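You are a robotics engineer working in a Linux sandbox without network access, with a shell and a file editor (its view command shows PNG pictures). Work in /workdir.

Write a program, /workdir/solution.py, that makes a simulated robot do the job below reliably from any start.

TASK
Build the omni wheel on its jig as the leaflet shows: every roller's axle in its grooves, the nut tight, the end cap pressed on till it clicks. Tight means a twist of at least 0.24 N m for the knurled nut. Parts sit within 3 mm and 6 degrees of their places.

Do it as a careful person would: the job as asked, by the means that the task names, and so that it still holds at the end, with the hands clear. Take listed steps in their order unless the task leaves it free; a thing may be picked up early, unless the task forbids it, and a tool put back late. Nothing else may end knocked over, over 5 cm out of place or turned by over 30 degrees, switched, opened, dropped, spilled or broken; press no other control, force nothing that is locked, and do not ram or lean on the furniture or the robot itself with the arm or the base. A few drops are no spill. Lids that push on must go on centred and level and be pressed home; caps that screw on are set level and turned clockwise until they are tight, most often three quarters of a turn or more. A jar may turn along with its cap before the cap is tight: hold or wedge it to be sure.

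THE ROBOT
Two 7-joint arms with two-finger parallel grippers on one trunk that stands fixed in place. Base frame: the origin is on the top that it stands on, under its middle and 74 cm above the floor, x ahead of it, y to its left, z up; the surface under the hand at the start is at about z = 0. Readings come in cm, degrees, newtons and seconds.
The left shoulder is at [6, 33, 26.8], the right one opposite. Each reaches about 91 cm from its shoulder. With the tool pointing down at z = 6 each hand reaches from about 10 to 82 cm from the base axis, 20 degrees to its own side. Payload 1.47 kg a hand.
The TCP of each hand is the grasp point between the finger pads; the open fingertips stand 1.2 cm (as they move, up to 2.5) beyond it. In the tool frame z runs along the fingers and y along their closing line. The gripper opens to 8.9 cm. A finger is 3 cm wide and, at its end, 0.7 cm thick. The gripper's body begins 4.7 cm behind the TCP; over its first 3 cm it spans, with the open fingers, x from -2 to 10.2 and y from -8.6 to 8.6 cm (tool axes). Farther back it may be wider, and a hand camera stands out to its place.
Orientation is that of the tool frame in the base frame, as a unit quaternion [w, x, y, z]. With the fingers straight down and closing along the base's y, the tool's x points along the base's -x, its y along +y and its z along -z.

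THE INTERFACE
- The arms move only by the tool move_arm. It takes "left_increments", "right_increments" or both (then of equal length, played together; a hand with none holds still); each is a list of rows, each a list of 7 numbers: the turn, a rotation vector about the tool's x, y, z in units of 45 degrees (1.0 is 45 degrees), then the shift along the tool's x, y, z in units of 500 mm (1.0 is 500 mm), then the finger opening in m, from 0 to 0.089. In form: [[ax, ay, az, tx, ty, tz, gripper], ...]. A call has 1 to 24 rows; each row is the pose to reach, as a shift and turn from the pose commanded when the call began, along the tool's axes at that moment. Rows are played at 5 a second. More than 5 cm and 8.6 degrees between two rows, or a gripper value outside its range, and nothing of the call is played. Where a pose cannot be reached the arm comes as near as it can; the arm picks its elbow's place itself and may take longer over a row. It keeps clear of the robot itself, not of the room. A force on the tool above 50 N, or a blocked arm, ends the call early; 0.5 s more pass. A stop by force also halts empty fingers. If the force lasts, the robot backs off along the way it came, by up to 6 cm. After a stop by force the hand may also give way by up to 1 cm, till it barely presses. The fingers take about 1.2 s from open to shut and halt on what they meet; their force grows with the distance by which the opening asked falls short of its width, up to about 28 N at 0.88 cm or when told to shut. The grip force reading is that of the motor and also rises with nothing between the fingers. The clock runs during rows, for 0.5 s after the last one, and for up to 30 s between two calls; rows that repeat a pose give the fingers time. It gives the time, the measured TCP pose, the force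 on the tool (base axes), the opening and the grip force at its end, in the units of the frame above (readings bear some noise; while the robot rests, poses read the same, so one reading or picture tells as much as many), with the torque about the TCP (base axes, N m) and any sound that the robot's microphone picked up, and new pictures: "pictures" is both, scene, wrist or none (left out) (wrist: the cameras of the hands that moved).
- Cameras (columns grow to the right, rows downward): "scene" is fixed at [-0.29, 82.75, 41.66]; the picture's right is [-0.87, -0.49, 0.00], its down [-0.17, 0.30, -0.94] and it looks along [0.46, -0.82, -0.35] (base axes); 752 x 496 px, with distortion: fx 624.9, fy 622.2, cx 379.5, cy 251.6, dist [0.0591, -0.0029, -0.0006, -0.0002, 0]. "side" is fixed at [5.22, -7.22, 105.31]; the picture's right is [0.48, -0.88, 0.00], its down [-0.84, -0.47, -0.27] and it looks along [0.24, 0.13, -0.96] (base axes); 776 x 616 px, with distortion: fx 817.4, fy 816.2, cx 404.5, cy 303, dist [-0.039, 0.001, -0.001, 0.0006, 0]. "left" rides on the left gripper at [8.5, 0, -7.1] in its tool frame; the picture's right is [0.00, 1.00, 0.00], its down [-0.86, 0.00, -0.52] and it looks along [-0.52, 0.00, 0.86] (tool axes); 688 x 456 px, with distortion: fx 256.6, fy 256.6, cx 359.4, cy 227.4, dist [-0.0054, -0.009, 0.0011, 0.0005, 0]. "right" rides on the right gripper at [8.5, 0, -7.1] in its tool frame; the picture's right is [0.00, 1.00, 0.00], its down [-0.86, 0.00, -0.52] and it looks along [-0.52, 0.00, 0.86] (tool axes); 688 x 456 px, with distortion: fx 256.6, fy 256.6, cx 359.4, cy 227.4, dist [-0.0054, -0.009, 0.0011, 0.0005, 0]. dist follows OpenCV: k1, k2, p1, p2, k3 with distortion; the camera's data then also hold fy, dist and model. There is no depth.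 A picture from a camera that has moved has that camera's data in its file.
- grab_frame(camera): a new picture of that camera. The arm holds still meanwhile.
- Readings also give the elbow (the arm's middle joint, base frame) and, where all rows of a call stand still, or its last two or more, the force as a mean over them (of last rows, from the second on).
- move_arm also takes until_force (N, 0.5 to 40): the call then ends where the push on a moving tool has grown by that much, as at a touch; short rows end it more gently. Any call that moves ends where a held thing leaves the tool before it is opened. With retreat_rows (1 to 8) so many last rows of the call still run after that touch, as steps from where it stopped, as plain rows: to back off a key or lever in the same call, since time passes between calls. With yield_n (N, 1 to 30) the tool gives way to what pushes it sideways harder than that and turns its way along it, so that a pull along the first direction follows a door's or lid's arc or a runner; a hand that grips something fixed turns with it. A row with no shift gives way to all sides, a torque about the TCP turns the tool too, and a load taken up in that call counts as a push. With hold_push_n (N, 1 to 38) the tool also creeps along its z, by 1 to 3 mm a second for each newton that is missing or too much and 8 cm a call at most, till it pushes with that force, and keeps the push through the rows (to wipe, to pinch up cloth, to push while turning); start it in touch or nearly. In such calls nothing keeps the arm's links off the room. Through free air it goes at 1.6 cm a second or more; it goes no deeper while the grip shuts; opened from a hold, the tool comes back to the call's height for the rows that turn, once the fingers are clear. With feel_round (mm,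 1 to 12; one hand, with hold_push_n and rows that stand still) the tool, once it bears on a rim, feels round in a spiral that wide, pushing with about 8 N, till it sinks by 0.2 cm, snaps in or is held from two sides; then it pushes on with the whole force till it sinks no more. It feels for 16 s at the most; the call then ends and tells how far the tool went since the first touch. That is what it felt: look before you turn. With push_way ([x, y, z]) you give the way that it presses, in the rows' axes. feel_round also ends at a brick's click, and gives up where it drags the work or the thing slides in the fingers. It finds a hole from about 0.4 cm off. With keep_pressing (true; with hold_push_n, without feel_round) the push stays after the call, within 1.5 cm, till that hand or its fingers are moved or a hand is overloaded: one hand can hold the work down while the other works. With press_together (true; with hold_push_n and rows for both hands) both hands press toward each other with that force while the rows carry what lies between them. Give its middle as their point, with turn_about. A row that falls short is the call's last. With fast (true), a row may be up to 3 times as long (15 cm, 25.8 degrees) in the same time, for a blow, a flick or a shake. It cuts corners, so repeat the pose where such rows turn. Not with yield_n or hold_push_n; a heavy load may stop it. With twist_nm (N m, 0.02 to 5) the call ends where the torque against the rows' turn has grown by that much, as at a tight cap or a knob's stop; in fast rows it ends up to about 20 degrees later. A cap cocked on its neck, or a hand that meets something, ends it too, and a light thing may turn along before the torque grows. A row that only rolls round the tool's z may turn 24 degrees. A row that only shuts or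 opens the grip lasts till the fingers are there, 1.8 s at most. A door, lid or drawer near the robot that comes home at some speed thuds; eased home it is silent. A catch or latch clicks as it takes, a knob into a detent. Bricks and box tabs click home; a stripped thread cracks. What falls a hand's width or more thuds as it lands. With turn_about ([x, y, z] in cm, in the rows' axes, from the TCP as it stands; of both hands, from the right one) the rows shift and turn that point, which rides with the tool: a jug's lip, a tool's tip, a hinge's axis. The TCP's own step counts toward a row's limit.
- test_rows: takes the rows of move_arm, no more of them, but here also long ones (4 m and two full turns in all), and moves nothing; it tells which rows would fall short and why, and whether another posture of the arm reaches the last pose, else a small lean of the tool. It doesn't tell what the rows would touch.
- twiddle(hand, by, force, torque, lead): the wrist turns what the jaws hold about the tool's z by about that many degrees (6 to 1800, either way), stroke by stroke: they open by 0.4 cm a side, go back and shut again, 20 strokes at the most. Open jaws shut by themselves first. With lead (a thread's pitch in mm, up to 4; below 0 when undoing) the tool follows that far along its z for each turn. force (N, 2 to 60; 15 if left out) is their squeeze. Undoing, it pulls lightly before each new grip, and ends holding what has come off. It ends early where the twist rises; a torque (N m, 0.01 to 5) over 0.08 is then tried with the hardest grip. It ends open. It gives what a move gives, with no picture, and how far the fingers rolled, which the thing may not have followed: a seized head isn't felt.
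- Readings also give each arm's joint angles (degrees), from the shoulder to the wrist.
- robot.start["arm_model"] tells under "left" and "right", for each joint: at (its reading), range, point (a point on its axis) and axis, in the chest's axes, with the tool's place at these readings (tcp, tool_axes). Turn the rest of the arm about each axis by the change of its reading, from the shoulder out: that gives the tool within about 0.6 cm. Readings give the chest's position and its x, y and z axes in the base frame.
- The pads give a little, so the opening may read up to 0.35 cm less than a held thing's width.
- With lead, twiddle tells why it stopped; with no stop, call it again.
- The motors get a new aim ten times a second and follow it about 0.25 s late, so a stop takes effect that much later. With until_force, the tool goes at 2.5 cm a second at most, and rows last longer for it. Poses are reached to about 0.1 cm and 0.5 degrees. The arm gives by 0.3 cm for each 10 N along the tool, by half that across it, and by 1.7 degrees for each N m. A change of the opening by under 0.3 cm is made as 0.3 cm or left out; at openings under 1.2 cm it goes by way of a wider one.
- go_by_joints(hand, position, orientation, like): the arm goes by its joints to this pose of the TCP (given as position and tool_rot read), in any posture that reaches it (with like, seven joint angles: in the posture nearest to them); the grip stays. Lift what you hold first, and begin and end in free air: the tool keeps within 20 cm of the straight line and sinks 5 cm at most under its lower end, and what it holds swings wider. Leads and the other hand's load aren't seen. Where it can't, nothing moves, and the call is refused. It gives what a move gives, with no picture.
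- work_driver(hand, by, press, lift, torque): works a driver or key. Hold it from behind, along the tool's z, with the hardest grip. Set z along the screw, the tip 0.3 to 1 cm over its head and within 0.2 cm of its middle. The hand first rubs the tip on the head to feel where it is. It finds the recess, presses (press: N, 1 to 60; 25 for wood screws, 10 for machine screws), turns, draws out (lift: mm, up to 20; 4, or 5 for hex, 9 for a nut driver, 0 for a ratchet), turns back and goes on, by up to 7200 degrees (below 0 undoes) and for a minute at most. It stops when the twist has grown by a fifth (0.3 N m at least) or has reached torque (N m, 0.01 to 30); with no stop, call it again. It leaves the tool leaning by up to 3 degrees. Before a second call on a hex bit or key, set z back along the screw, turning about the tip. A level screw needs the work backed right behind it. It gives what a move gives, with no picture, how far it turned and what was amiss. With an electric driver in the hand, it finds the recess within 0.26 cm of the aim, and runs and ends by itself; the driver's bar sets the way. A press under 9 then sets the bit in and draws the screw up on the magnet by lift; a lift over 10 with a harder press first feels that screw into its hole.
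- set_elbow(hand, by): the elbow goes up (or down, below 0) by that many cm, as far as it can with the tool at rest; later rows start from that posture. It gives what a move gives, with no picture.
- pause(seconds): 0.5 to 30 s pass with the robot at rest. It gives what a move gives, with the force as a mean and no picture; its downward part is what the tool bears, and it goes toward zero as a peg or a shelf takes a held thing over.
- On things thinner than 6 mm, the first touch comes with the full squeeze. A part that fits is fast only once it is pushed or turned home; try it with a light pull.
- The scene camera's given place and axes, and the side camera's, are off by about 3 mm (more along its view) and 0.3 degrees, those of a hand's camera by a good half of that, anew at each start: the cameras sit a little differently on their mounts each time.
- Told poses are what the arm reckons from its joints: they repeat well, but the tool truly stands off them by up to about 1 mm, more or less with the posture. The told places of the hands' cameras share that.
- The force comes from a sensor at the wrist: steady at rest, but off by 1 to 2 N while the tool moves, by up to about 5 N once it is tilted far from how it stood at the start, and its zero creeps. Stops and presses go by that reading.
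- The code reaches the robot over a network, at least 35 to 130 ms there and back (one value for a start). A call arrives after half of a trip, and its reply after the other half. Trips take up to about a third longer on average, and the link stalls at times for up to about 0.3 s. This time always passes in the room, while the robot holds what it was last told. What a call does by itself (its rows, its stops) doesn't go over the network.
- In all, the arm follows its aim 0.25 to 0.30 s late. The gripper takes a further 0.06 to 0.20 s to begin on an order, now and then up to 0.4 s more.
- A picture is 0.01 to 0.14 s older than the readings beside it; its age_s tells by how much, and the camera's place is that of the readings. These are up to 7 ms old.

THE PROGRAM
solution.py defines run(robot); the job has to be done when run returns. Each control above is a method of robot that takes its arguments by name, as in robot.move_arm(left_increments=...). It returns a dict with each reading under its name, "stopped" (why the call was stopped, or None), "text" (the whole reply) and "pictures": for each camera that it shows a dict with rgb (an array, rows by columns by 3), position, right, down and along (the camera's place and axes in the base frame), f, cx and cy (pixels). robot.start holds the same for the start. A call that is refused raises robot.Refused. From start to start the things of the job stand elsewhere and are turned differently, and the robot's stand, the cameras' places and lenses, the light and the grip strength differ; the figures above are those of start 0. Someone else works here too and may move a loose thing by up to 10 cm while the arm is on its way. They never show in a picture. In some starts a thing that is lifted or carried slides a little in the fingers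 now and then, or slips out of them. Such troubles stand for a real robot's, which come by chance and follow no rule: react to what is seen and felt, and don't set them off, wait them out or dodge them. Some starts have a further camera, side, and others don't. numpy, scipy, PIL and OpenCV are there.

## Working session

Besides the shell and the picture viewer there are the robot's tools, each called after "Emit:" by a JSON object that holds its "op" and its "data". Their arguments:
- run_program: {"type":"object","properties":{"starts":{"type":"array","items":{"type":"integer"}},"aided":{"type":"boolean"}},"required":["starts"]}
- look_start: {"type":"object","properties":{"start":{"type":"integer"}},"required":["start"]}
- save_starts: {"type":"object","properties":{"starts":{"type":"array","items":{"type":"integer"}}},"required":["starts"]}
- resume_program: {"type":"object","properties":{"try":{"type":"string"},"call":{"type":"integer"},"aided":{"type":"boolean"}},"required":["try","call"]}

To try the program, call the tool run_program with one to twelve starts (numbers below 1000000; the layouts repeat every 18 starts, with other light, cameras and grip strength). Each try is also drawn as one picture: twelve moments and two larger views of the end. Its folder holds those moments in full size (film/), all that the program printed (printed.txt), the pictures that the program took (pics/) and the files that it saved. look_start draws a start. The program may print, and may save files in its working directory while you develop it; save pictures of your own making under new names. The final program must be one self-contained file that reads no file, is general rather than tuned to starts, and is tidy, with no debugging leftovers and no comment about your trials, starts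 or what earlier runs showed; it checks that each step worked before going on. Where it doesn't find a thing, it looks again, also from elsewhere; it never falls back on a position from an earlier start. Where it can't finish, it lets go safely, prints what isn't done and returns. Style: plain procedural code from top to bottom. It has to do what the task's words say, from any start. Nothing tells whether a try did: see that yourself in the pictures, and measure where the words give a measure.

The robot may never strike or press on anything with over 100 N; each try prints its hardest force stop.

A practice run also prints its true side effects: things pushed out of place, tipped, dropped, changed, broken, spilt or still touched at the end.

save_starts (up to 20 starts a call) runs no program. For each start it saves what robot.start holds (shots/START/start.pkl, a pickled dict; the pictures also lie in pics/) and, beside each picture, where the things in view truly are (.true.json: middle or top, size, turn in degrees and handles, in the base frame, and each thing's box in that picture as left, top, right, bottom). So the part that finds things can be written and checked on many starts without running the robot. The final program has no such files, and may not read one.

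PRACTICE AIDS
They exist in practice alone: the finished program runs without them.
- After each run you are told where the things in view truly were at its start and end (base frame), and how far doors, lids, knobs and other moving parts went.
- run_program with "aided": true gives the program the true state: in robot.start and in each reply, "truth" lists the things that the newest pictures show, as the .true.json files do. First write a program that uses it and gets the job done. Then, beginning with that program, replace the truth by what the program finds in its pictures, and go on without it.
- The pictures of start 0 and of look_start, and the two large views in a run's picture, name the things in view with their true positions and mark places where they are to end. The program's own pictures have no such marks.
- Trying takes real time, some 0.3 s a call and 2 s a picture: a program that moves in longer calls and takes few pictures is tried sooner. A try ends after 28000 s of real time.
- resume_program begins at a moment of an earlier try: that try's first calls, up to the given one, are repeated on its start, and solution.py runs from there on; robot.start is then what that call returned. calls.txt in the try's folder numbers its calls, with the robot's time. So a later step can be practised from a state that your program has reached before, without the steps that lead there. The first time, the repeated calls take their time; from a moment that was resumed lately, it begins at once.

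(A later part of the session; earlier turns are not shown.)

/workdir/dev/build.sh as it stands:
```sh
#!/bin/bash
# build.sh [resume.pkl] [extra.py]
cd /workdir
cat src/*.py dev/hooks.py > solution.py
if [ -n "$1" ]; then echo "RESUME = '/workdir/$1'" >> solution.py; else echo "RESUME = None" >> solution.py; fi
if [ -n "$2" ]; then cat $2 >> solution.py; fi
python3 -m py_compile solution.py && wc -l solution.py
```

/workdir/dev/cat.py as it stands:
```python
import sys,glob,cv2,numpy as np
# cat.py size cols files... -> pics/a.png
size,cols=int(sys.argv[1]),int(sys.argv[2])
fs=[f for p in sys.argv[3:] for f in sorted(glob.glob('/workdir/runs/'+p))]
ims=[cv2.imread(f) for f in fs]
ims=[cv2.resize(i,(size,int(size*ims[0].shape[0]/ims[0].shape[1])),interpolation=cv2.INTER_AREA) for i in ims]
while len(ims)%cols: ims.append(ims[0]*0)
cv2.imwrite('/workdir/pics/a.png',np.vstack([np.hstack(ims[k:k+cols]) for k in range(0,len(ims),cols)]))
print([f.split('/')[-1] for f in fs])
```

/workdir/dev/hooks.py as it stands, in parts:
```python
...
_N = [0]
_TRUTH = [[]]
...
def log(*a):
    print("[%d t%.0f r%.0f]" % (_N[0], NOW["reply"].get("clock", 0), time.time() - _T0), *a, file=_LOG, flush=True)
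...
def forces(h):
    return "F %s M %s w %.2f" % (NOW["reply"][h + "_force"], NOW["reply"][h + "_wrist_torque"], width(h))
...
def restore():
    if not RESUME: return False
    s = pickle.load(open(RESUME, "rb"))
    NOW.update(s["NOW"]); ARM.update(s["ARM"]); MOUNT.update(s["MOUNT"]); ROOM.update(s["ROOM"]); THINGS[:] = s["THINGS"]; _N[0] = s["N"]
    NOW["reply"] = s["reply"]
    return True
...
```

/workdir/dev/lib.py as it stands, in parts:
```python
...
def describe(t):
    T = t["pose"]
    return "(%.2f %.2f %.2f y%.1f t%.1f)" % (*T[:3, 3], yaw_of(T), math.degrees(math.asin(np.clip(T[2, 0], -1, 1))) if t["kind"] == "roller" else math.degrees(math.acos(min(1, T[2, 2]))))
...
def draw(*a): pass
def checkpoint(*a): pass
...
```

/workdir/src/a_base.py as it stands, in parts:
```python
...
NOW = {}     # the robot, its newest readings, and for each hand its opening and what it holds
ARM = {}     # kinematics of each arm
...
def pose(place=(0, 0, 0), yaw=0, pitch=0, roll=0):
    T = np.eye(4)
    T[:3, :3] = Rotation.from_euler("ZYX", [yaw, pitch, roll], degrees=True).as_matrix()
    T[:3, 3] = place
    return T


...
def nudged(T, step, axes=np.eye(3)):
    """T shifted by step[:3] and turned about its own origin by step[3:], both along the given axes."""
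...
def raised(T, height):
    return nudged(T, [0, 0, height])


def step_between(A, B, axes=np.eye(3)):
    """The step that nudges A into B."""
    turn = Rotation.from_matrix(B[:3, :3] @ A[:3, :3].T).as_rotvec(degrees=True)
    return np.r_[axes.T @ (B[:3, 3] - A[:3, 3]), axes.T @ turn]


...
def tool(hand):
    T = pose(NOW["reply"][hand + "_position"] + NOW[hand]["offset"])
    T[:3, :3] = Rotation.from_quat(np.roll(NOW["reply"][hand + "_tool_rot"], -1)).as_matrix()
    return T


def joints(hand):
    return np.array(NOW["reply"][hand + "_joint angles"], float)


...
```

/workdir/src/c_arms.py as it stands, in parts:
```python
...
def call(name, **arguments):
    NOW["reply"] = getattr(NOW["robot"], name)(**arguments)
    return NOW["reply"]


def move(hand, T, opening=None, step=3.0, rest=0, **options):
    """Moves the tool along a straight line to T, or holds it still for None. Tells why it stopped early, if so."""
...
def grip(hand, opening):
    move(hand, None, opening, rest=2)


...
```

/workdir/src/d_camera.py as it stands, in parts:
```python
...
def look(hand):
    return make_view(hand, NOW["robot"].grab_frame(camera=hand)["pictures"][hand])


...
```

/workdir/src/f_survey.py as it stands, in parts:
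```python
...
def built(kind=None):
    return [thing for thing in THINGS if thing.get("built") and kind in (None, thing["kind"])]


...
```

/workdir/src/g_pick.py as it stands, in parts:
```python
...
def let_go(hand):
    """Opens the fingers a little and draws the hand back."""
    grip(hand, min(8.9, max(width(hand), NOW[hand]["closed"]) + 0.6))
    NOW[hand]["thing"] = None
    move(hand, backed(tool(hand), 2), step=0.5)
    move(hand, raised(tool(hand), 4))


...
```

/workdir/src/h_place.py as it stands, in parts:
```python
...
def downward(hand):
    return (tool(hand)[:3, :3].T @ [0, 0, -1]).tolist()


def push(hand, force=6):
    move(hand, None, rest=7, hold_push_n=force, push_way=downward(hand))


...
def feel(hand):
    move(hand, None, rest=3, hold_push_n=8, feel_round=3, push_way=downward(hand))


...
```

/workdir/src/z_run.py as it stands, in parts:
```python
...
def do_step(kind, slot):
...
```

View /workdir/pics/a.png

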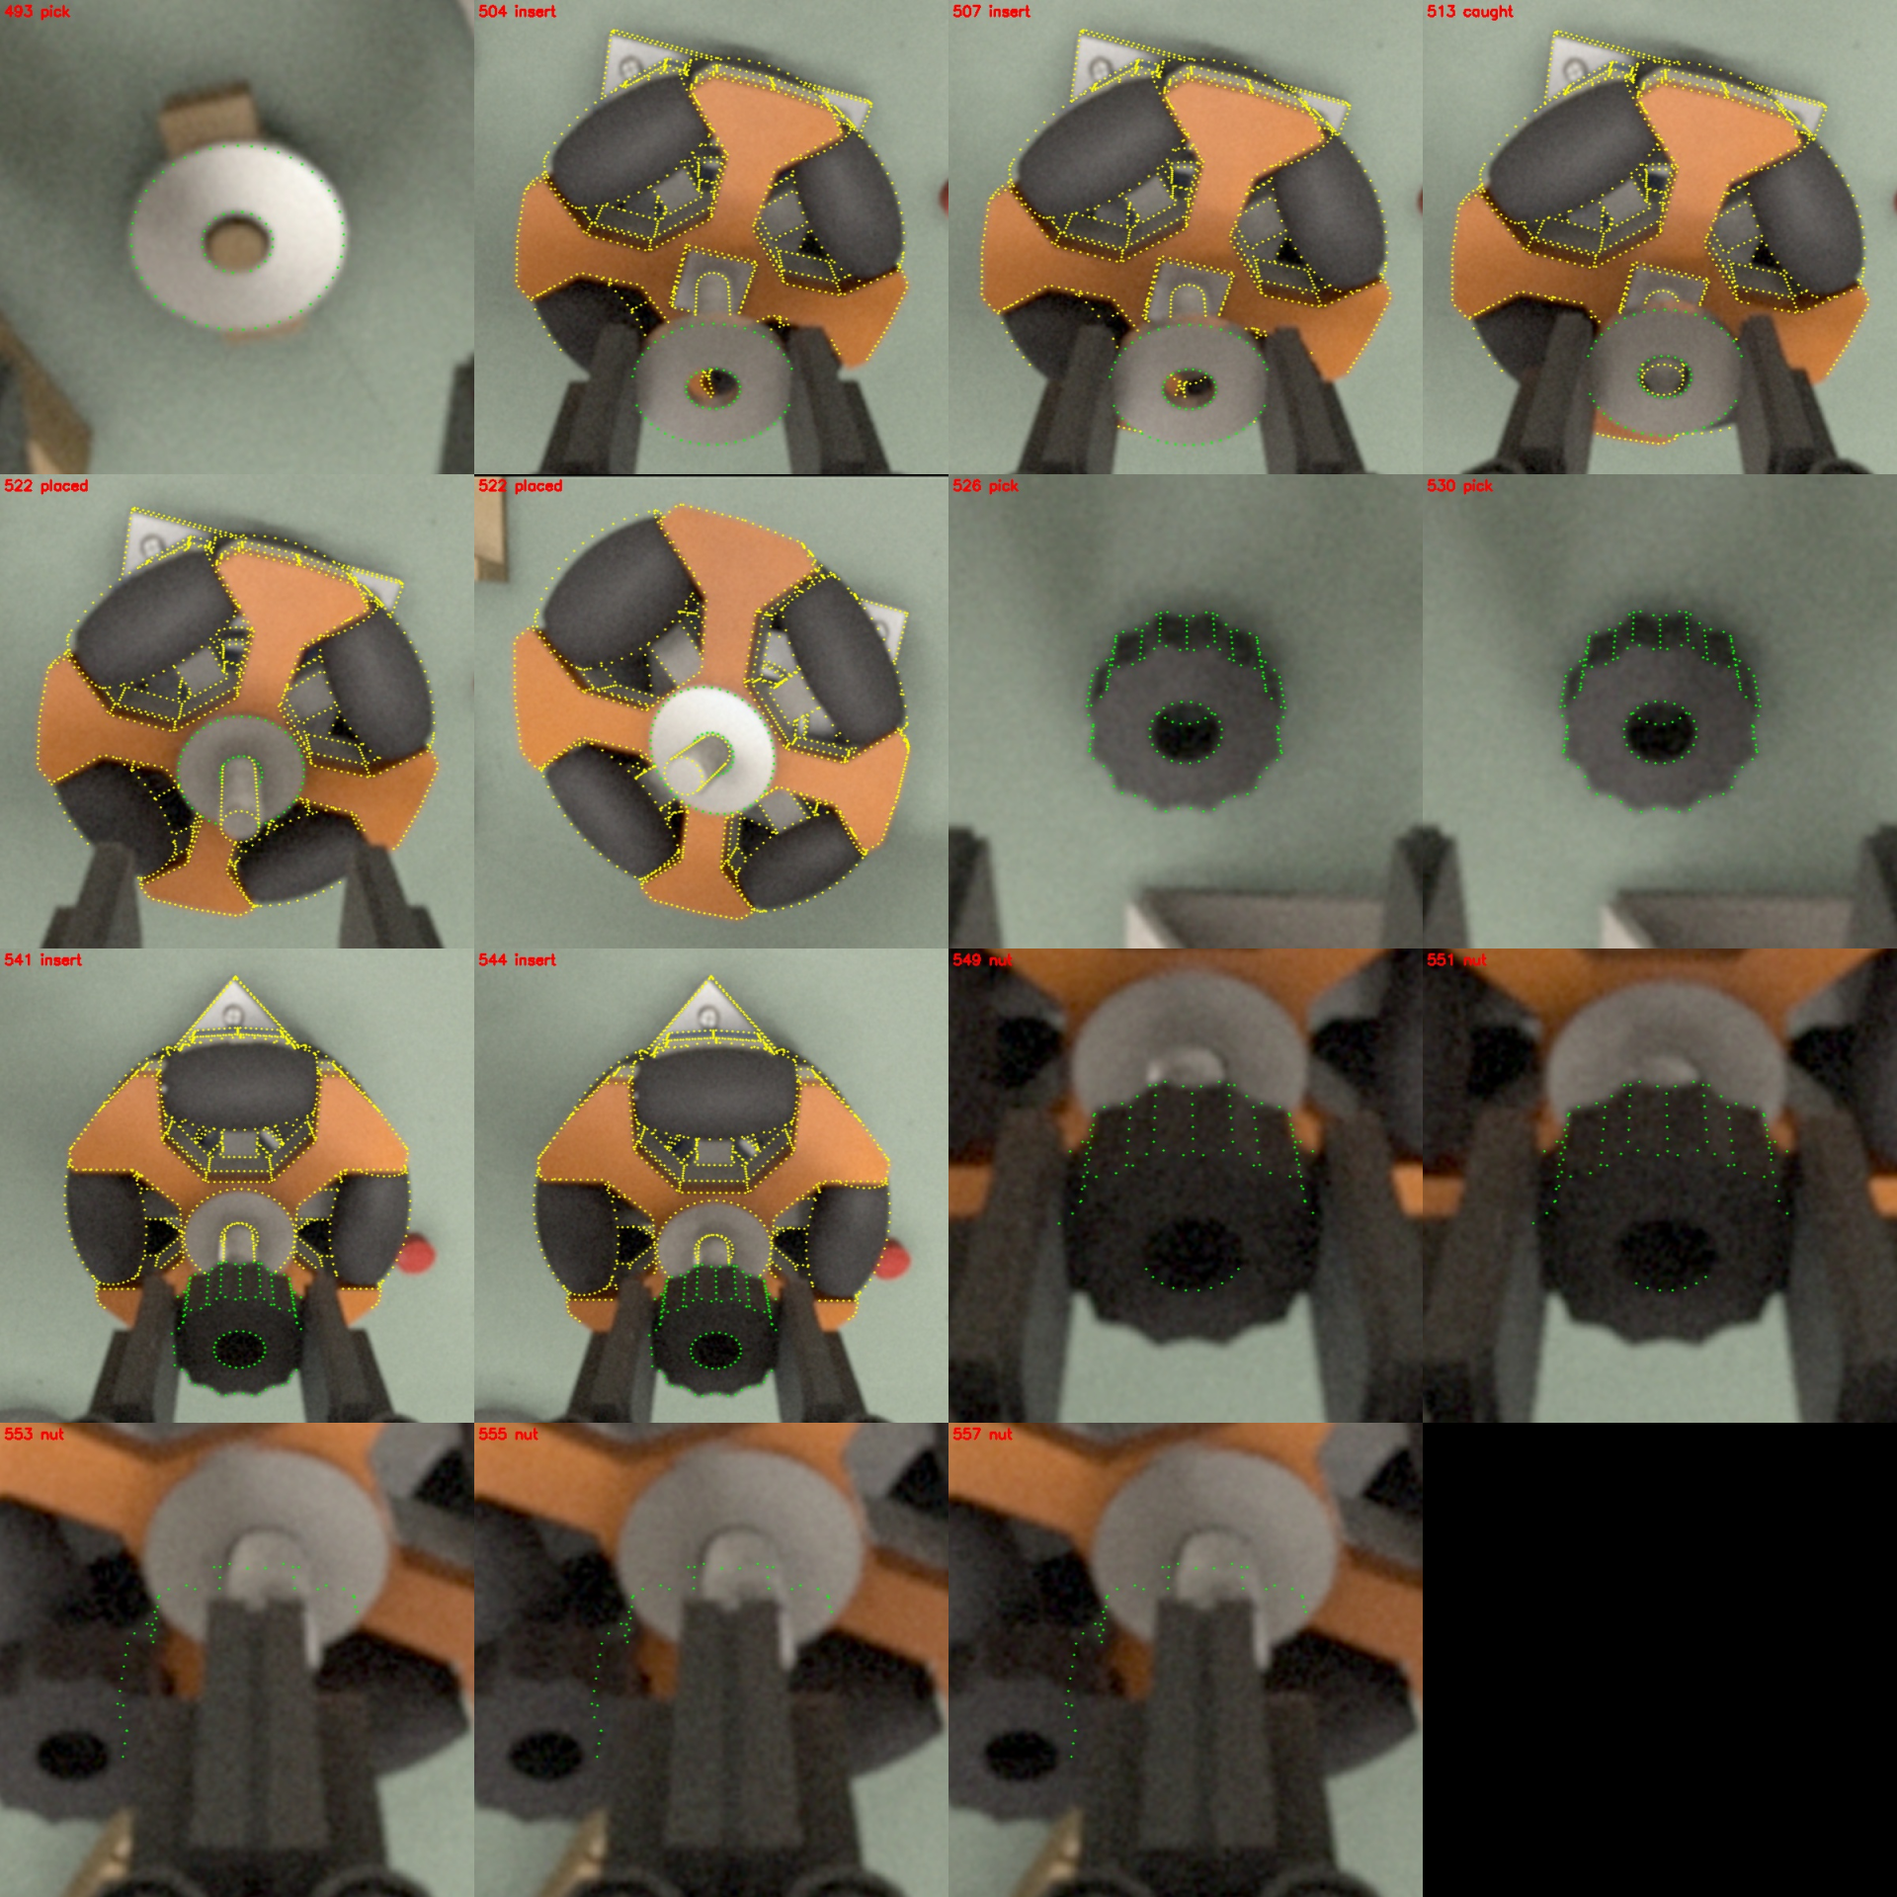

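```bash
cd /workdir && grep -E "touch|miss|  wheel|stopped=" runs/012_start0/log.txt | cut -c1-330; python3 - <<'E'
import pickle,glob
for f in ['012_start0/d551_nut','011_start8/d544_insert','011_start13/d545_insert']:
    d=pickle.load(open('/workdir/runs/'+f+'.pkl','rb'))
    for t in d['truth']:
        if t['name']!='roller': print(t)
    print([t['centre'][2] for t in d['truth'] if t['name']=='roller'])
E
ls start0/pics; cat runs/012_start0/calls.txt | tail -12
```

```text
[504 t745 r451]   wheel [-0.01 -0.01  0.03  0.    0.   -0.07] [0.44, 0.16, 0.02, 0.1, 0.61]
[507 t748 r454]   wheel [ 0.    0.01  0.02 -0.    0.   -0.01] [0.45, 0.13, 0.0, 0.11, 0.57]
[511 t752 r457]   miss [-0.1   0.04 -0.02  0.27  0.28 -0.27]
[512 t754 r460]       move_arm stopped=stopped in row 8 (left hand): the force on the tool changed by as much as was asked; the commanded pose now lies on the row's line, as far along as the tool got | stopped in row 8 (left hand): the force on the tool changed by as much as was asked; the commanded pose now lies on the row's li
[541 t793 r506]   wheel [0.03 0.01 0.02 0.   0.   0.1 ] [0.49, 0.32, 0.0, 0.21, 0.77, 0.26]
[544 t796 r510]   wheel [ 0.01 -0.02  0.02 -0.    0.    0.05] [0.44, 0.24, 0.0, 0.19, 0.76, 0.27]
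[548 t800 r513]   miss [-0.08 -0.03  0.05  0.14 -0.22  0.18]
[550 t802 r516]       move_arm stopped=stopped in row 8 (left hand): the force on the tool changed by as much as was asked; the commanded pose now lies on the row's line, as far along as the tool got | stopped in row 8 (left hand): the force on the tool changed by as much as was asked; the commanded pose now lies on the row's li
[551 t802 r517] touch 11.79841652190398 stopped in row 8 (left hand): the force on the tool changed by as much as was asked; the commanded pose now lies on the row's line, as far along as the tool got F [-0.4, 0.3, 0.6] M [0.0, -0.02, 0.0] w 3.28 [([29.2, 5.7, 12.6], -122.0, 1)]
[551 t802 r517] checkpoint touched
[552 t826 r540]       twiddle stopped=the grip shut on nothing | fingers rolled: 290.0 | strokes: 2 | stopped: the grip shut on nothing
[554 t828 r542]       twiddle stopped=the jaws are shut, and hold nothing | fingers rolled: 0.0 | strokes: 0 | stopped: the jaws are shut, and hold nothing
[556 t830 r544]       twiddle stopped=the jaws are shut, and hold nothing | fingers rolled: 0.0 | strokes: 0 | stopped: the jaws are shut, and hold nothing
{'name': 'drive hub', 'centre': [29.0, 5.5, 7.3], 'size': [4.7, 4.7, 9.1], 'yaw': -92.0, 'tilt': 0, 'foot_top_z': [2.8, 11.9]}
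{'name': 'inner spider', 'centre': [29.1, 5.5, 4.2], 'size': [10.8, 10.8, 1.7], 'yaw': -1.0, 'tilt': 0, 'foot_top_z': [3.4, 5.1]}
{'name': 'middle spider', 'centre': [29.0, 5.5, 6.5], 'size': [12.2, 12.2, 2.9], 'yaw': -92.0, 'tilt': 0, 'foot_top_z': [5.1, 8.0]}
{'name': 'outer spider', 'centre': [29.1, 5.5, 8.5], 'size': [12.2, 12.2, 0.9], 'yaw': 88.0, 'tilt': 0, 'foot_top_z': [8.0, 8.9]}
{'name': 'clamp washer', 'centre': [29.1, 5.5, 9.1], 'size': [3.8, 3.8, 0.4], 'yaw': -145.0, 'tilt': 0, 'foot_top_z': [8.9, 9.3]}
{'name': 'knurled nut', 'centre': [29.2, 5.7, 12.6], 'size': [3.4, 3.4, 1.4], 'yaw': -122.0, 'tilt': 1, 'foot_top_z': [11.8, 13.3]}
{'name': 'end cap', 'centre': [31.4, -6.0, 0.8], 'size': [2.2, 2.2, 1.6], 'yaw': -104.0, 'tilt': 0, 'foot_top_z': [0.0, 1.6]}
{'name': 'washer rest', 'centre': [43.6, 19.7, 0.9], 'size': [5.0, 1.6, 1.7], 'yaw': -107.0, 'tilt': 0, 'foot_top_z': [0.0, 1.7]}
[7.8, 7.8, 7.8, 4.9, 7.8, 4.9, 4.9, 4.9]
{'name': 'drive hub', 'centre': [24.0, -9.5, 7.3], 'size': [4.7, 4.7, 9.1], 'yaw': -92.0, 'tilt': 0, 'foot_top_z': [2.8, 11.9]}
{'name': 'inner spider', 'centre': [24.0, -9.5, 4.2], 'size': [10.8, 10.8, 1.7], 'yaw': -2.0, 'tilt': 0, 'foot_top_z': [3.4, 5.1]}
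{'name': 'middle spider', 'centre': [24.0, -9.5, 6.5], 'size': [12.2, 12.2, 2.9], 'yaw': -92.0, 'tilt': 0, 'foot_top_z': [5.1, 8.0]}
{'name': 'outer spider', 'centre': [24.0, -9.5, 8.5], 'size': [12.2, 12.2, 0.9], 'yaw': -2.0, 'tilt': 0, 'foot_top_z': [8.0, 8.9]}
{'name': 'clamp washer', 'centre': [24.0, -9.5, 13.5], 'size': [3.8, 3.8, 0.4], 'yaw': -129.0, 'tilt': 0, 'foot_top_z': [13.3, 13.7]}
{'name': 'knurled nut', 'centre': [33.6, -6.9, 0.7], 'size': [3.4, 3.4, 1.4], 'yaw': 21.0, 'tilt': 0, 'foot_top_z': [0.0, 1.4]}
{'name': 'end cap', 'centre': [39.9, -9.3, 0.8], 'size': [2.2, 2.2, 1.6], 'yaw': -138.0, 'tilt': 0, 'foot_top_z': [0.0, 1.6]}
{'name': 'roller holder', 'centre': [19.5, 11.0, 1.1], 'size': [18.4, 6.4, 2.2], 'yaw': -90.0, 'tilt': 0, 'foot_top_z': [0.0, 2.2]}
[7.8, 4.9, 7.8, 4.9, 4.9, 4.9, 7.8, 7.8]
{'name': 'drive hub', 'centre': [24.0, 0.5, 7.3], 'size': [4.7, 4.7, 9.1], 'yaw': 0.0, 'tilt': 0, 'foot_top_z': [2.8, 11.9]}
{'name': 'inner spider', 'centre': [24.1, 0.5, 4.2], 'size': [10.8, 10.8, 1.7], 'yaw': 90.0, 'tilt': 0, 'foot_top_z': [3.4, 5.1]}
{'name': 'middle spider', 'centre': [24.1, 0.6, 6.5], 'size': [12.2, 12.2, 2.9], 'yaw': -89.0, 'tilt': 0, 'foot_top_z': [5.1, 8.0]}
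{'name': 'outer spider', 'centre': [24.1, 0.6, 8.5], 'size': [12.2, 12.2, 0.9], 'yaw': -89.0, 'tilt': 0, 'foot_top_z': [8.0, 8.9]}
{'name': 'clamp washer', 'centre': [24.0, 0.5, 13.6], 'size': [3.8, 3.8, 0.4], 'yaw': -112.0, 'tilt': 1, 'foot_top_z': [13.4, 13.8]}
{'name': 'knurled nut', 'centre': [40.2, 29.9, 0.7], 'size': [3.4, 3.4, 1.4], 'yaw': -126.0, 'tilt': 0, 'foot_top_z': [0.0, 1.4]}
{'name': 'end cap', 'centre': [9.3, -2.9, 0.8], 'size': [2.2, 2.2, 1.6], 'yaw': -63.0, 'tilt': 0, 'foot_top_z': [0.0, 1.6]}
{'name': 'roller holder', 'centre': [21.3, 19.8, 1.1], 'size': [18.4, 6.4, 2.2], 'yaw': -88.0, 'tilt': 0, 'foot_top_z': [0.0, 2.2]}
[7.8, 7.8, 4.9, 4.9, 7.8, 7.8, 4.9, 4.9]
000_left.json
000_left.png
000_right.json
000_right.png
000_scene.json
000_scene.png
000_side.json
000_side.png
546 798.2 s move_arm
547 799.0 s move_arm
548 799.8 s move_arm
549 799.9 s grab_frame
550 802.2 s move_arm
551 802.2 s grab_frame
552 825.7 s twiddle
553 825.7 s grab_frame
554 827.9 s twiddle
555 828.0 s grab_frame
556 830.1 s twiddle
557 830.2 s grab_frame
```

```bash
cd /workdir && cat > dev/x1.py <<'E'
def run(robot):
    NOW.update(robot=robot, reply=robot.start); restore()
    hand = "left"
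    thing = NOW[hand]["thing"]
    h = lambda: (tool(hand) @ NOW[hand]["held"])[:3, 3]
    def nut_z():
        v = look(hand); draw("nut", [{**thing, "pose": tool(hand) @ NOW[hand]["held"]}], [v])
        return [(t["centre"], t["yaw"], t.get("tilt")) for t in _TRUTH[0] if t["name"] == "knurled nut"]
    log(ARM[hand]["range"], joints(hand))
    feel(hand)
    log("felt", h(), forces(hand), nut_z())
    checkpoint("felt")
    for k in range(2):
        rows = [[0, 0, 15 * (i + 1) / 45, 0, 0, 0, NOW[hand]["opening"] / 100] for i in range(5)]
        call("move_arm", left_increments=rows, hold_push_n=4, twist_nm=0.3)
        log("turned", h(), forces(hand), joints(hand)[6], nut_z())
    checkpoint("turned")
    for k in range(3):
        r = call("twiddle", hand=hand, by=360, force=15, torque=0.3, lead=1.5)
        log("twiddled", h(), forces(hand), joints(hand)[6], nut_z())
E
dev/build.sh runs/012_start0/c551.pkl dev/x1.py
grep -h "placed" runs/011_start{0,7,8,11,13}/log.txt | sed 's/.*placed \[//; s/\].*true-est \[/ /; s/\].*//' | awk '{printf "%s/%s ", $3, $9} END {print ""}'
```

```text
1459 solution.py
-0./-0.03 0.01/-0.02 0.06/0.07 0.21/-0.06 0.09/0.02 0.07/0.04 0.05/-0.04 -0.03/0.06 0.02/0.03 0.04/0. 0.07/-0.04 0.1/0.01 -0.01/-0.02 0.06/-0.07 0.11/-0.02 0.13/-0.03 0.01/0.09 0.06/0.01 0.04/-0.03 0.12/-0.09 0.03/0.01 0.03/-0.06 -0.02/0.02 -0.01/0.06 0.09/-0.01 0.24/-0.18 0.11/0.01 0.04/-0.03 -0.02/0.01 0./0.02 -0.03/0.04 0.05/0.07 0.12/-0.01 -0.02/-0.01 -0.03/0.02 0.11/-0.01 0.12/-0.04 0.04/0.02 0.14/-0. 0.05/-0.04 0.07/-0.03 -0.08/0.11 0.03/0.02 0.09/-0.11 -0.05/0.05 0.13/-0.06 0.18/-0.19 0.05/0.06 0.08/0.04 0.15/-0.14 0.13/-0.17 -0.06/-0.02 -0.03/-0.06 0.08/-0.1 0.15/-0.04 
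```

Emit:
{"op": "resume_program", "data": {"try": "012_start0", "call": 551, "aided": true}}

```text
start 0: the program ran to its end; ended at 903 s after 12 calls; force stops 0; side effects: none; picture: runs/013_start0/film.png
truly, at the start (base frame, cm): drive hub middle [40.3, 11.0, 4.5], turned -108.0 degrees; inner spider middle [15.8, -6.8, 0.8], turned -14.0 degrees; middle spider middle [40.5, -10.9, 1.5], turned -90.0 degrees; outer spider middle [32.1, -28.8, 0.5], turned -17.0 degrees; clamp washer middle [43.6, 19.7, 1.2], turned -107.0 degrees; roller middle [24.8, 35.6, 2.0], turned -95.0 degrees; roller middle [22.8, 18.2, 1.5], turned 19.0 degrees; roller middle [5.7, 13.7, 1.4], turned 14.0 degrees; roller middle [45.3, 1.1, 1.4], turned 1.0 degrees; roller middle [31.8, 12.9, 1.4], turned 98.0 degrees; roller middle [35.5, 27.9, 2.0], turned -93.0 degrees; roller middle [35.2, 23.3, 2.0], turned -93.0 degrees; roller middle [20.7, 3.6, 1.4], turned 70.0 degrees; knurled nut middle [49.8, 32.0, 0.7], turned -73.0 degrees; end cap middle [31.4, -6.0, 0.8], turned -104.0 degrees; washer rest middle [43.6, 19.7, 0.9], turned -107.0 degrees
truly, at the end (base frame, cm): drive hub middle [29.0, 5.5, 7.3], turned -94.0 degrees; inner spider middle [29.0, 5.5, 4.2], turned -3.0 degrees; middle spider middle [29.0, 5.5, 6.5], turned -93.0 degrees; outer spider middle [29.0, 5.5, 8.5], turned 86.0 degrees; clamp washer middle [29.0, 5.4, 9.1], turned -147.0 degrees; roller middle [25.9, 9.1, 7.8], turned -48.0 degrees; roller middle [25.3, 2.3, 7.8], turned 41.0 degrees; roller middle [32.7, 8.6, 7.8], turned 42.0 degrees; roller middle [24.2, 5.8, 4.9], turned -3.0 degrees; roller middle [32.3, 1.9, 7.8], turned -48.0 degrees; roller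 middle [33.9, 5.3, 4.9], turned -3.0 degrees; roller middle [28.8, 0.6, 4.9], turned -93.0 degrees; roller middle [29.2, 10.3, 4.9], turned -93.0 degrees; knurled nut middle [29.0, 5.5, 10.6], turned 96.0 degrees; end cap middle [31.4, -6.0, 0.8], turned -104.0 degrees; washer rest middle [43.6, 19.7, 0.9], turned -107.0 degrees
```

```bash
cd /workdir && cut -c1-420 runs/013_start0/log.txt; tail -12 runs/013_start0/calls.txt; python3 dev/cat.py 400 3 '013_start0/d*.jpg'
```

```text
[551 t802 r65] [[-175. -116. -175.   -3. -175.  -95. -175.]
 [ 175.  118.  175.  181.  175.  178.  175.]] [ 46.7 -14.9   2.1 147.    2.5  47.7  90.5]
[552 t807 r74]       move_arm stopped=stopped in row 4 (left hand): it sank and bears again, or is held from two sides; the commanded pose is now the measured one | the left tool went since the first touch: [-0.14, -0.01, -1.13] | stopped in row 4 (left hand): it sank and bears again, or is held from two sides; the commanded pose is now the measured one
[553 t807 r76] felt [29.12  5.52 10.67] F [-1.1, -0.5, 1.0] M [0.06, -0.08, 0.0] w 3.17 [([29.1, 5.6, 11.5], -113.0, 12)]
[553 t807 r76] checkpoint felt
[555 t808 r82] turned [29.08  5.53 10.55] F [-1.1, -1.7, 2.5] M [-0.07, -0.07, 0.0] w 3.17 17.6 [([29.1, 5.5, 11.4], 171.0, 11)]
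[557 t810 r87] turned [29.09  5.56 10.45] F [-2.1, -2.5, 3.0] M [-0.17, 0.05, 0.0] w 3.17 -55.8 [([29.1, 5.5, 11.2], 96.0, 9)]
[557 t810 r87] checkpoint turned
[558 t841 r131]       twiddle stopped=None | fingers rolled: 360.0 | strokes: 4
[559 t841 r132] twiddled [28.99  5.7  10.36] F [-0.3, -0.2, 0.0] M [0.03, -0.04, 0.0] w 4.76 -52.6 [([29.0, 5.5, 10.9], 95.0, 0)]
[560 t872 r175]       twiddle stopped=None | fingers rolled: 360.0 | strokes: 4
[561 t872 r176] twiddled [28.96  5.72 10.35] F [-0.1, -0.1, 0.2] M [0.02, -0.01, 0.0] w 4.76 -53.3 [([29.0, 5.5, 10.8], 95.0, 0)]
[562 t902 r217]       twiddle stopped=None | fingers rolled: 360.0 | strokes: 4
[563 t902 r218] twiddled [29.    5.64 10.33] F [-0.3, -0.2, 0.2] M [0.03, -0.05, 0.0] w 4.76 -53.7 [([29.0, 5.5, 10.6], 96.0, 0)]
552 806.7 s move_arm
553 806.7 s grab_frame
554 808.5 s move_arm
555 808.6 s grab_frame
556 810.3 s move_arm
557 810.4 s grab_frame
558 840.8 s twiddle
559 840.9 s grab_frame
560 871.6 s twiddle
561 871.6 s grab_frame
562 902.5 s twiddle
563 902.5 s grab_frame
['d553_nut0.jpg', 'd555_nut0.jpg', 'd557_nut0.jpg', 'd559_nut0.jpg', 'd561_nut0.jpg', 'd563_nut0.jpg']
```

View /workdir/pics/a.png

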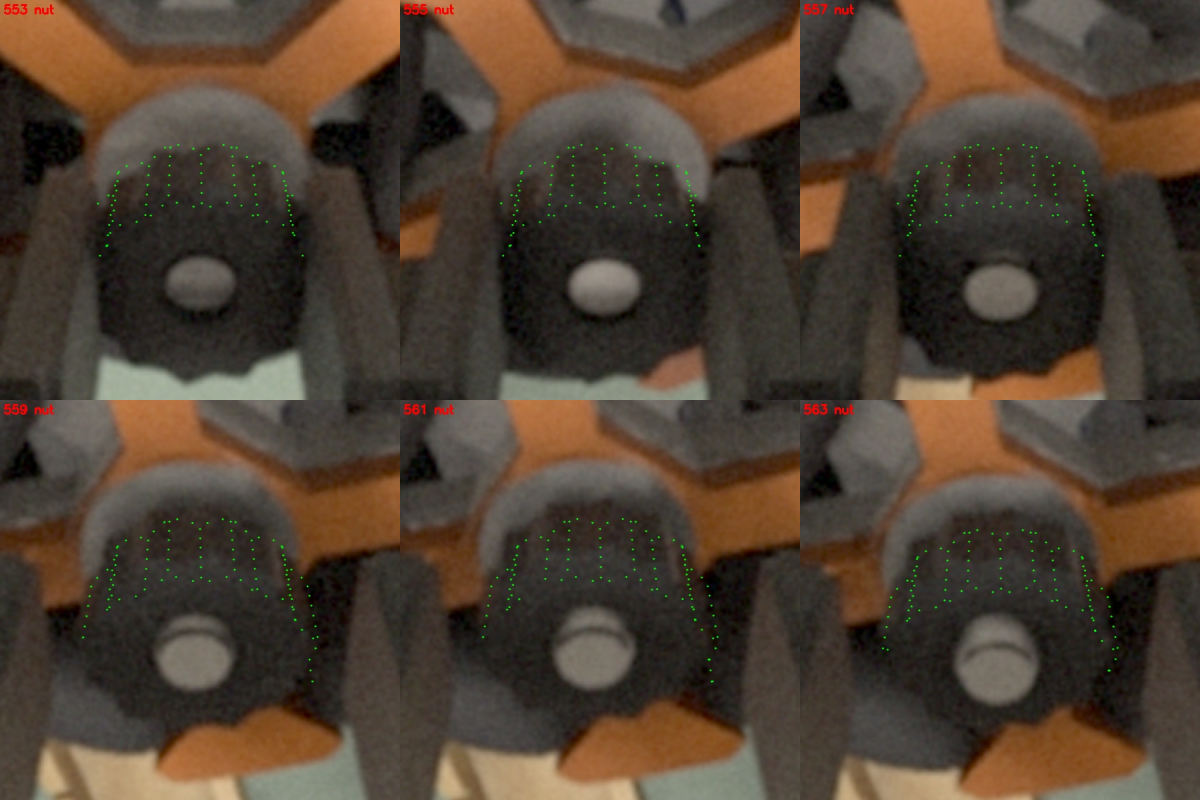

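```bash
cd /workdir && cat > dev/x1.py <<'E'
def press_on(hand):
    thing = NOW[hand]["thing"]
    h = lambda: (tool(hand) @ NOW[hand]["held"])[:3, 3]
    def cap_z():
        v = look(hand); draw("cap", [{**thing, "pose": tool(hand) @ NOW[hand]["held"]}], [v])
        return [(t["centre"], t["yaw"], t.get("tilt")) for t in _TRUTH[0] if t["name"] == "end cap"]
    s = move(hand, raised(tool(hand), -1.5), step=0.08, until_force=3)
    log("touch", h(), s, forces(hand), cap_z())
    checkpoint("touched")
    push(hand, 4)
    log("pushed 4", h(), forces(hand), cap_z())
    move(hand, None, rest=3, hold_push_n=10, feel_round=3, push_way=downward(hand))
    log("felt", h(), forces(hand), cap_z())
    for f in (18, 28):
        push(hand, f)
        log("pushed", f, h(), forces(hand), cap_z())
    let_go(hand)
    log(cap_z())
    return True
def run(robot):
    NOW.update(robot=robot, reply=robot.start); restore(); NOW["reply"] = robot.start; _N[0] = 563
    hand = "left"
    thing = NOW[hand]["thing"]
    h = lambda: (tool(hand) @ NOW[hand]["held"])[:3, 3]
    def nut_z():
        v = look(hand); draw("nut", [{**thing, "pose": tool(hand) @ NOW[hand]["held"]}], [v])
        return [(t["centre"], t["yaw"], t.get("tilt")) for t in _TRUTH[0] if t["name"] == "knurled nut"]
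    NOW[hand]["opening"] = 4.76
    move(hand, raised(tool(hand), -0.4))
    log("down", h())
    for k in range(3):
        r = call("twiddle", hand=hand, by=1800, force=15, torque=0.35, lead=1.5)
        log("twiddled", h(), forces(hand), joints(hand)[6], nut_z(), {k: v for k, v in r.items() if not k.startswith(("left", "right", "chest", "text", "truth"))})
        if r["stopped"]: break
    grip(hand, 0)
    log("gripped", forces(hand), NOW["reply"][hand + "_gripper_force"])
    rows = [[0, 0, 1.5 * (i + 1) / 45, 0, 0, 0, 0] for i in range(16)]
    call("move_arm", left_increments=rows, twist_nm=0.3)
    log("turned", h(), forces(hand), joints(hand)[6], nut_z())
    let_go(hand)
    thing.update(built=True, pose=pose([*built()[0]["pose"][:2, 3], 9.3], 0))
    do_step("cap", 0)
E
dev/build.sh runs/013_start0/c557.pkl dev/x1.py
```

```text
1481 solution.py
```

Emit:
{"op": "resume_program", "data": {"try": "013_start0", "call": 563, "aided": true}}

```text
start 0: the program ran to its end; ended at 1060 s after 47 calls; force stops 0; side effects: none; picture: runs/014_start0/film.png
truly, at the start (base frame, cm): drive hub middle [40.3, 11.0, 4.5], turned -108.0 degrees; inner spider middle [15.8, -6.8, 0.8], turned -14.0 degrees; middle spider middle [40.5, -10.9, 1.5], turned -90.0 degrees; outer spider middle [32.1, -28.8, 0.5], turned -17.0 degrees; clamp washer middle [43.6, 19.7, 1.2], turned -107.0 degrees; roller middle [24.8, 35.6, 2.0], turned -95.0 degrees; roller middle [22.8, 18.2, 1.5], turned 19.0 degrees; roller middle [5.7, 13.7, 1.4], turned 14.0 degrees; roller middle [45.3, 1.1, 1.4], turned 1.0 degrees; roller middle [31.8, 12.9, 1.4], turned 98.0 degrees; roller middle [35.5, 27.9, 2.0], turned -93.0 degrees; roller middle [35.2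, 23.3, 2.0], turned -93.0 degrees; roller middle [20.7, 3.6, 1.4], turned 70.0 degrees; knurled nut middle [49.8, 32.0, 0.7], turned -73.0 degrees; end cap middle [31.4, -6.0, 0.8], turned -104.0 degrees; washer rest middle [43.6, 19.7, 0.9], turned -107.0 degrees
truly, at the end (base frame, cm): drive hub middle [29.0, 5.5, 7.3], turned -95.0 degrees; inner spider middle [29.0, 5.5, 4.2], turned -4.0 degrees; middle spider middle [29.0, 5.5, 6.5], turned -94.0 degrees; outer spider middle [29.0, 5.5, 8.4], turned 86.0 degrees; clamp washer middle [29.0, 5.5, 9.1], turned -148.0 degrees; roller middle [25.9, 9.2, 7.8], turned -49.0 degrees; roller middle [25.3, 2.3, 7.8], turned 41.0 degrees; roller middle [32.7, 8.6, 7.8], turned 41.0 degrees; roller middle [24.2, 5.8, 4.9], turned -4.0 degrees; roller middle [32.2, 1.8, 7.8], turned -49.0 degrees; roller middle [28.7, 0.7, 4.9], turned -94.0 degrees; roller middle [29.3, 10.3, 4.9], turned -94.0 degrees; knurled nut middle [29.0, 5.5, 10.0], turned -76.0 degrees; end cap middle [29.0, 5.5, 11.8], turned -106.0 degrees; washer rest middle [43.6, 19.7, 0.9], turned -107.0 degrees; roller holder middle [35.3, 25.6, 1.1], turned -93.0 degrees
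```

```bash
cd /workdir && sed 's/stopped=\(.*\) | \1/stopped=\1/' runs/014_start0/log.txt | cut -c1-460; python3 dev/cat.py 320 5 '014_start0/d*.jpg'
```

```text
[564 t903 r154] down [29.    5.66  9.87]
[565 t971 r251]       twiddle stopped=None | fingers rolled: 1040.0 | strokes: 7
[566 t971 r253] twiddled [29.14  5.68  9.93] F [-0.1, -0.2, 0.0] M [0.02, -0.01, 0.0] w 4.76 -174.9 [([29.0, 5.5, 10.1], 135.0, 0)] {'stopped': None, 'clock': 971.4, 'fingers rolled': 1040.0, 'strokes': 7, 'pictures': {}}
[567 t1008 r296]       twiddle stopped=the twist at the wrist rose to the torque asked for | fingers rolled: 227.0 | strokes: 4 | stopped: the twist at the wrist rose to the torque asked for
[568 t1008 r297] twiddled [28.92  5.6   9.94] F [0.0, -0.2, 0.2] M [0.04, 0.0, 0.0] w 4.76 -3.9 [([29.0, 5.5, 10.0], -76.0, 0)] {'stopped': 'the twist at the wrist rose to the torque asked for', 'clock': 1007.9, 'fingers rolled': 227.0, 'strokes': 4, 'pictures': {}}
[569 t1010 r300] gripped F [-0.5, -0.6, 0.4] M [0.05, 0.03, 0.01] w 3.17 27.9
[570 t1011 r301]       move_arm stopped=stopped in row 3 (left hand): the torque grew by the amount asked; the commanded pose is now the measured one
[571 t1011 r302] turned [28.92  5.59  9.94] F [-0.3, -0.4, 0.2] M [0.05, 0.0, 0.16] w 3.17 -4.9 [([29.0, 5.5, 10.0], -77.0, 0)]
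[574 t1015 r305]   turn in seat left cap 0 cost 3 gap 0.35
[574 t1015 r306]   turn in seat right cap 0 cost 7 gap 0.35
[574 t1015 r306] checkpoint step15
[574 t1015 r306] plan cap (31.40 -5.97 -0.00 y-0.0 t0.0) cost 7 left (array([-0. , -0. ,  2.9]), array([120.,   0.,   0.]), 3.8)
[578 t1020 r309] pick (31.40 -5.97 -0.00 y-0.0 t0.0) -> (31.44 -5.93 -0.00 y-0.4 t0.0) merit 0.82 | true-est [-0.04 -0.07  0.  ] dyaw -13.6 tilt 0
[584 t1028 r314] gripped F [0.0, -0.2, 0.1] M [0.03, -0.01, 0.0] w 2.21 23.6 [-0.02  0.02  0.1  -0.34  0.33  0.27]
[586 t1030 r316]   turn in seat left cap 0 cost 4 gap 0.35
[589 t1035 r321]   grip [-0.07  0.02  0.16  0.18  1.03 -0.03] merit 0.59 4 | true-est [ 0.   -0.13  0.14] dyaw -13.8 tilt 0
[589 t1035 r321]   wheel [-0.04  0.   -0.01 -0.    0.   -0.21] [0.55, 0.2, 0.19, 0.0, 0.13, 0.26, 0.19]
[592 t1038 r324]   grip [ 0.01  0.   -0.02  0.01 -0.53 -0.  ] merit 0.63 4 | true-est [ 0.02 -0.08  0.09] dyaw -14.0 tilt 1
[592 t1038 r325]   wheel [ 0.01  0.01  0.   -0.    0.   -0.18] [0.53, 0.21, 0.15, 0.0, 0.11, 0.3, 0.14]
[596 t1042 r328]   miss [-0.08 -0.03  0.07 -0.6   0.17  0.42]
[596 t1042 r328] checkpoint over_cap
[597 t1044 r330]       move_arm stopped=stopped in row 8 (left hand): the force on the tool changed by as much as was asked; the commanded pose now lies on the row's line, as far along as the tool got
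[598 t1044 r331] touch [29.18  5.63 11.79] stopped in row 8 (left hand): the force on the tool changed by as much as was asked; the commanded pose now lies on the row's line, as far along as the tool got F [-0.2, -0.2, 1.1] M [0.04, -0.02, 0.0] w 2.21 [([29.2, 5.5, 12.7], -106.0, 1)]
[598 t1044 r331] checkpoint touched
[600 t1046 r336] pushed 4 [29.19  5.58 11.76] F [-0.8, 0.4, 5.0] M [0.05, 0.03, 0.0] w 2.21 [([29.2, 5.5, 12.6], -106.0, 1)]
[601 t1051 r343]       move_arm stopped=stopped in row 4 (left hand): it sank and bears again, or is held from two sides; the commanded pose is now the measured one | the left tool went since the first touch: [-0.25, 0.07, -0.82] | heard: snap | stopped in row 4 (left hand): it sank and bears again, or is held from two sides; the commanded pose is now the measured one
[602 t1051 r344] felt [28.98  5.57 10.97] F [-0.2, -0.4, 1.4] M [-0.01, -0.03, -0.01] w 2.21 [([29.0, 5.5, 11.8], -107.0, 0)]
[604 t1053 r349] pushed 18 [29.1   5.4  10.66] F [-4.1, 3.8, 16.6] M [0.13, 0.09, 0.0] w 2.21 [([29.1, 5.4, 11.9], -106.0, 1)]
[606 t1055 r355] pushed 28 [29.12  5.32 10.18] F [-6.5, 5.9, 27.5] M [0.24, 0.26, 0.04] w 2.21 [([29.0, 5.5, 11.8], -106.0, 0)]
[610 t1060 r360] [([29.0, 5.5, 11.8], -106.0, 0)]
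['d566_nut0.jpg', 'd568_nut0.jpg', 'd571_nut0.jpg', 'd578_pick0.jpg', 'd589_insert0.jpg', 'd592_insert0.jpg', 'd598_cap0.jpg', 'd600_cap0.jpg', 'd602_cap0.jpg', 'd604_cap0.jpg', 'd606_cap0.jpg', 'd610_cap0.jpg']
```

View /workdir/pics/a.png

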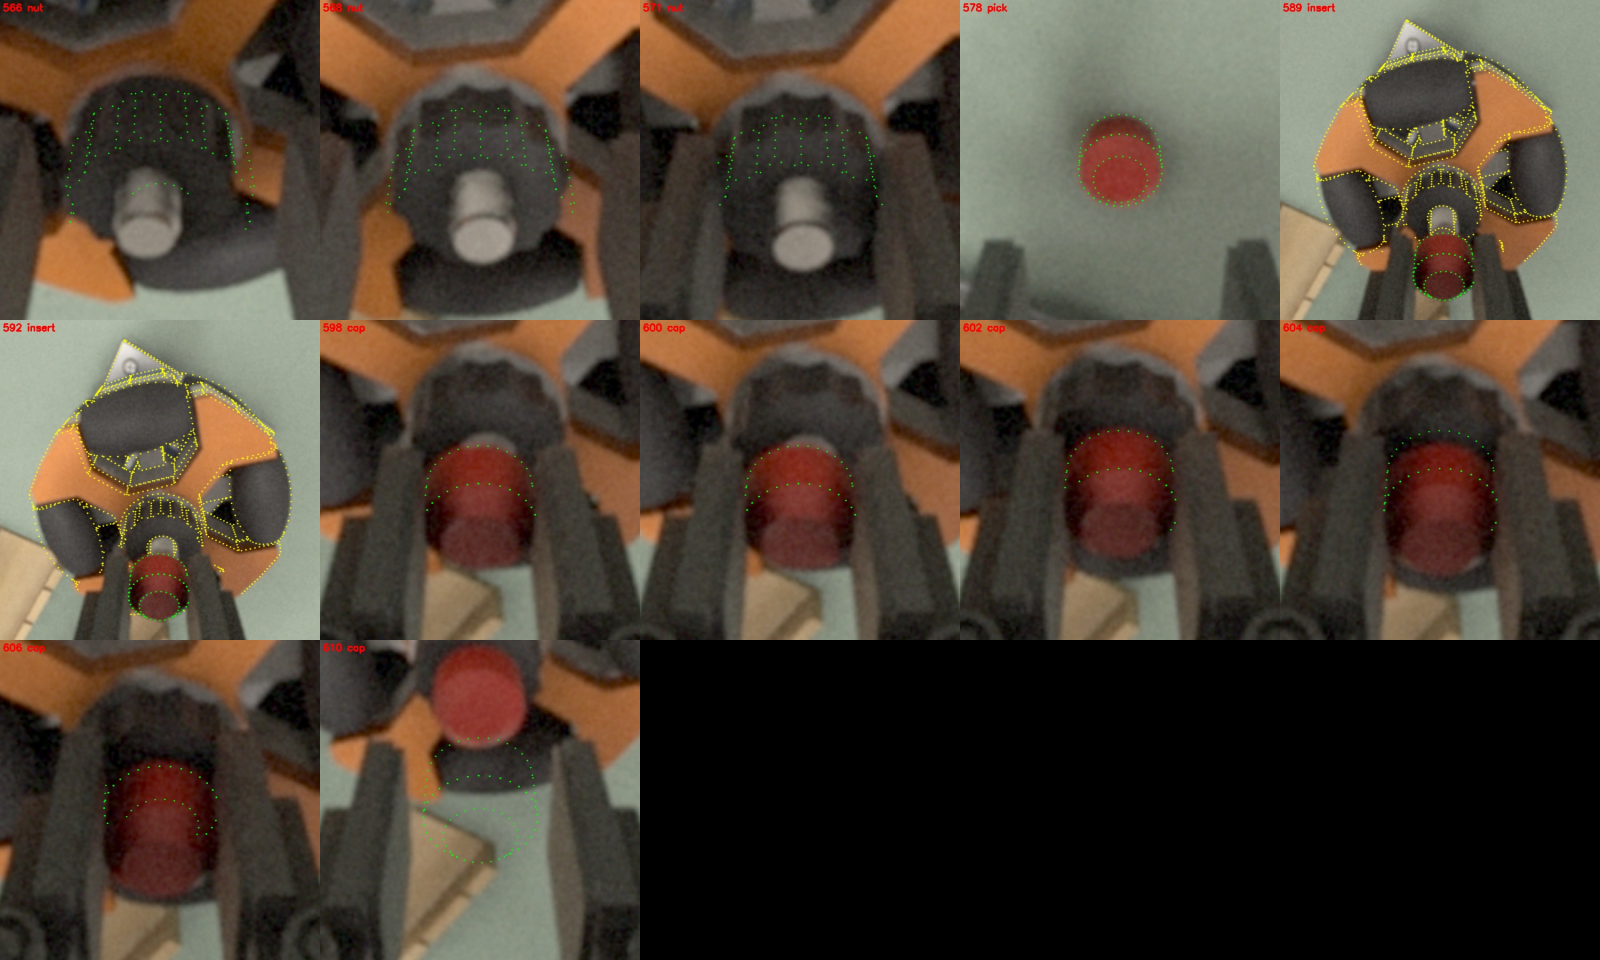

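```bash
cd /workdir && cat > dev/x1.py <<'E'
def run(robot):
    NOW.update(robot=robot, reply=robot.start); restore()
    hand = "left"
    log([describe(t) for t in built()])
    T0 = raised(tool(hand), 1.5)
    def m(T): return step_between(tool(hand), T).round(3)
    np.set_printoptions(precision=3)
    for k, d in enumerate(([0,0,0], [0.5,0,0], [0,0.5,0.3], [-0.3,0,0])):
        T = nudged(T0, d)
        for i in range(6):
            move(hand, T, rest=2 * (k % 2))
            log(k, i, m(T))
        call("pause", seconds=1.0); log("   pause", m(T))
        call("pause", seconds=1.0); log("   pause", m(T))
    T = tool(hand)
    for i in range(8):
        call("move_arm", left_increments=[[0, 0, 0, 0.03 / 50, 0, 0, NOW[hand]["opening"] / 100]])
        log("step", step_between(T, tool(hand), T[:3, :3]))
    for i in range(4):
        call("move_arm", left_increments=[[0, 0, 0, 0, 0, 0, NOW[hand]["opening"] / 100]])
        log("zero", step_between(T, tool(hand), T[:3, :3]))
E
dev/build.sh runs/014_start0/c596.pkl dev/x1.py
```

```text
1460 solution.py
```

Emit:
{"op": "resume_program", "data": {"try": "014_start0", "call": 596}}

```text
start 0: the program ran to its end; ended at 1088 s after 44 calls; force stops 0; side effects: ow cap is still touched; picture: runs/015_start0/film.png
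truly, at the start (base frame, cm): drive hub middle [40.3, 11.0, 4.5], turned -108.0 degrees; inner spider middle [15.8, -6.8, 0.8], turned -14.0 degrees; middle spider middle [40.5, -10.9, 1.5], turned -90.0 degrees; outer spider middle [32.1, -28.8, 0.5], turned -17.0 degrees; clamp washer middle [43.6, 19.7, 1.2], turned -107.0 degrees; roller middle [24.8, 35.6, 2.0], turned -95.0 degrees; roller middle [22.8, 18.2, 1.5], turned 19.0 degrees; roller middle [5.7, 13.7, 1.4], turned 14.0 degrees; roller middle [45.3, 1.1, 1.4], turned 1.0 degrees; roller middle [31.8, 12.9, 1.4], turned 98.0 degrees; roller middle [35.5, 27.9, 2.0], turned -93.0 degrees; roller middle [35.2, 23.3, 2.0], turned -93.0 degrees; roller middle [20.7, 3.6, 1.4], turned 70.0 degrees; knurled nut middle [49.8, 32.0, 0.7], turned -73.0 degrees; end cap middle [31.4, -6.0, 0.8], turned -104.0 degrees; washer rest middle [43.6, 19.7, 0.9], turned -107.0 degrees
truly, at the end (base frame, cm): drive hub middle [29.0, 5.5, 7.3], turned -95.0 degrees; inner spider middle [29.0, 5.5, 4.2], turned -4.0 degrees; middle spider middle [29.0, 5.5, 6.5], turned -95.0 degrees; outer spider middle [29.0, 5.5, 8.4], turned 85.0 degrees; clamp washer middle [29.0, 5.5, 9.1], turned -149.0 degrees; roller middle [25.9, 9.2, 7.8], turned -50.0 degrees; roller middle [25.3, 2.4, 7.8], turned 40.0 degrees; roller middle [32.7, 8.5, 7.8], turned 40.0 degrees; roller middle [24.2, 5.9, 4.9], turned -4.0 degrees; roller middle [32.2, 1.8, 7.8], turned -50.0 degrees; roller middle [33.9, 5.1, 4.9], turned -5.0 degrees; roller middle [28.6, 0.7, 4.9], turned -94.0 degrees; roller middle [29.3, 10.3, 4.9], turned -94.0 degrees; knurled nut middle [29.0, 5.5, 10.0], turned -76.0 degrees; end cap middle [29.1, 5.3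, 14.5], turned -106.0 degrees; washer rest middle [43.6, 19.7, 0.9], turned -107.0 degrees
```

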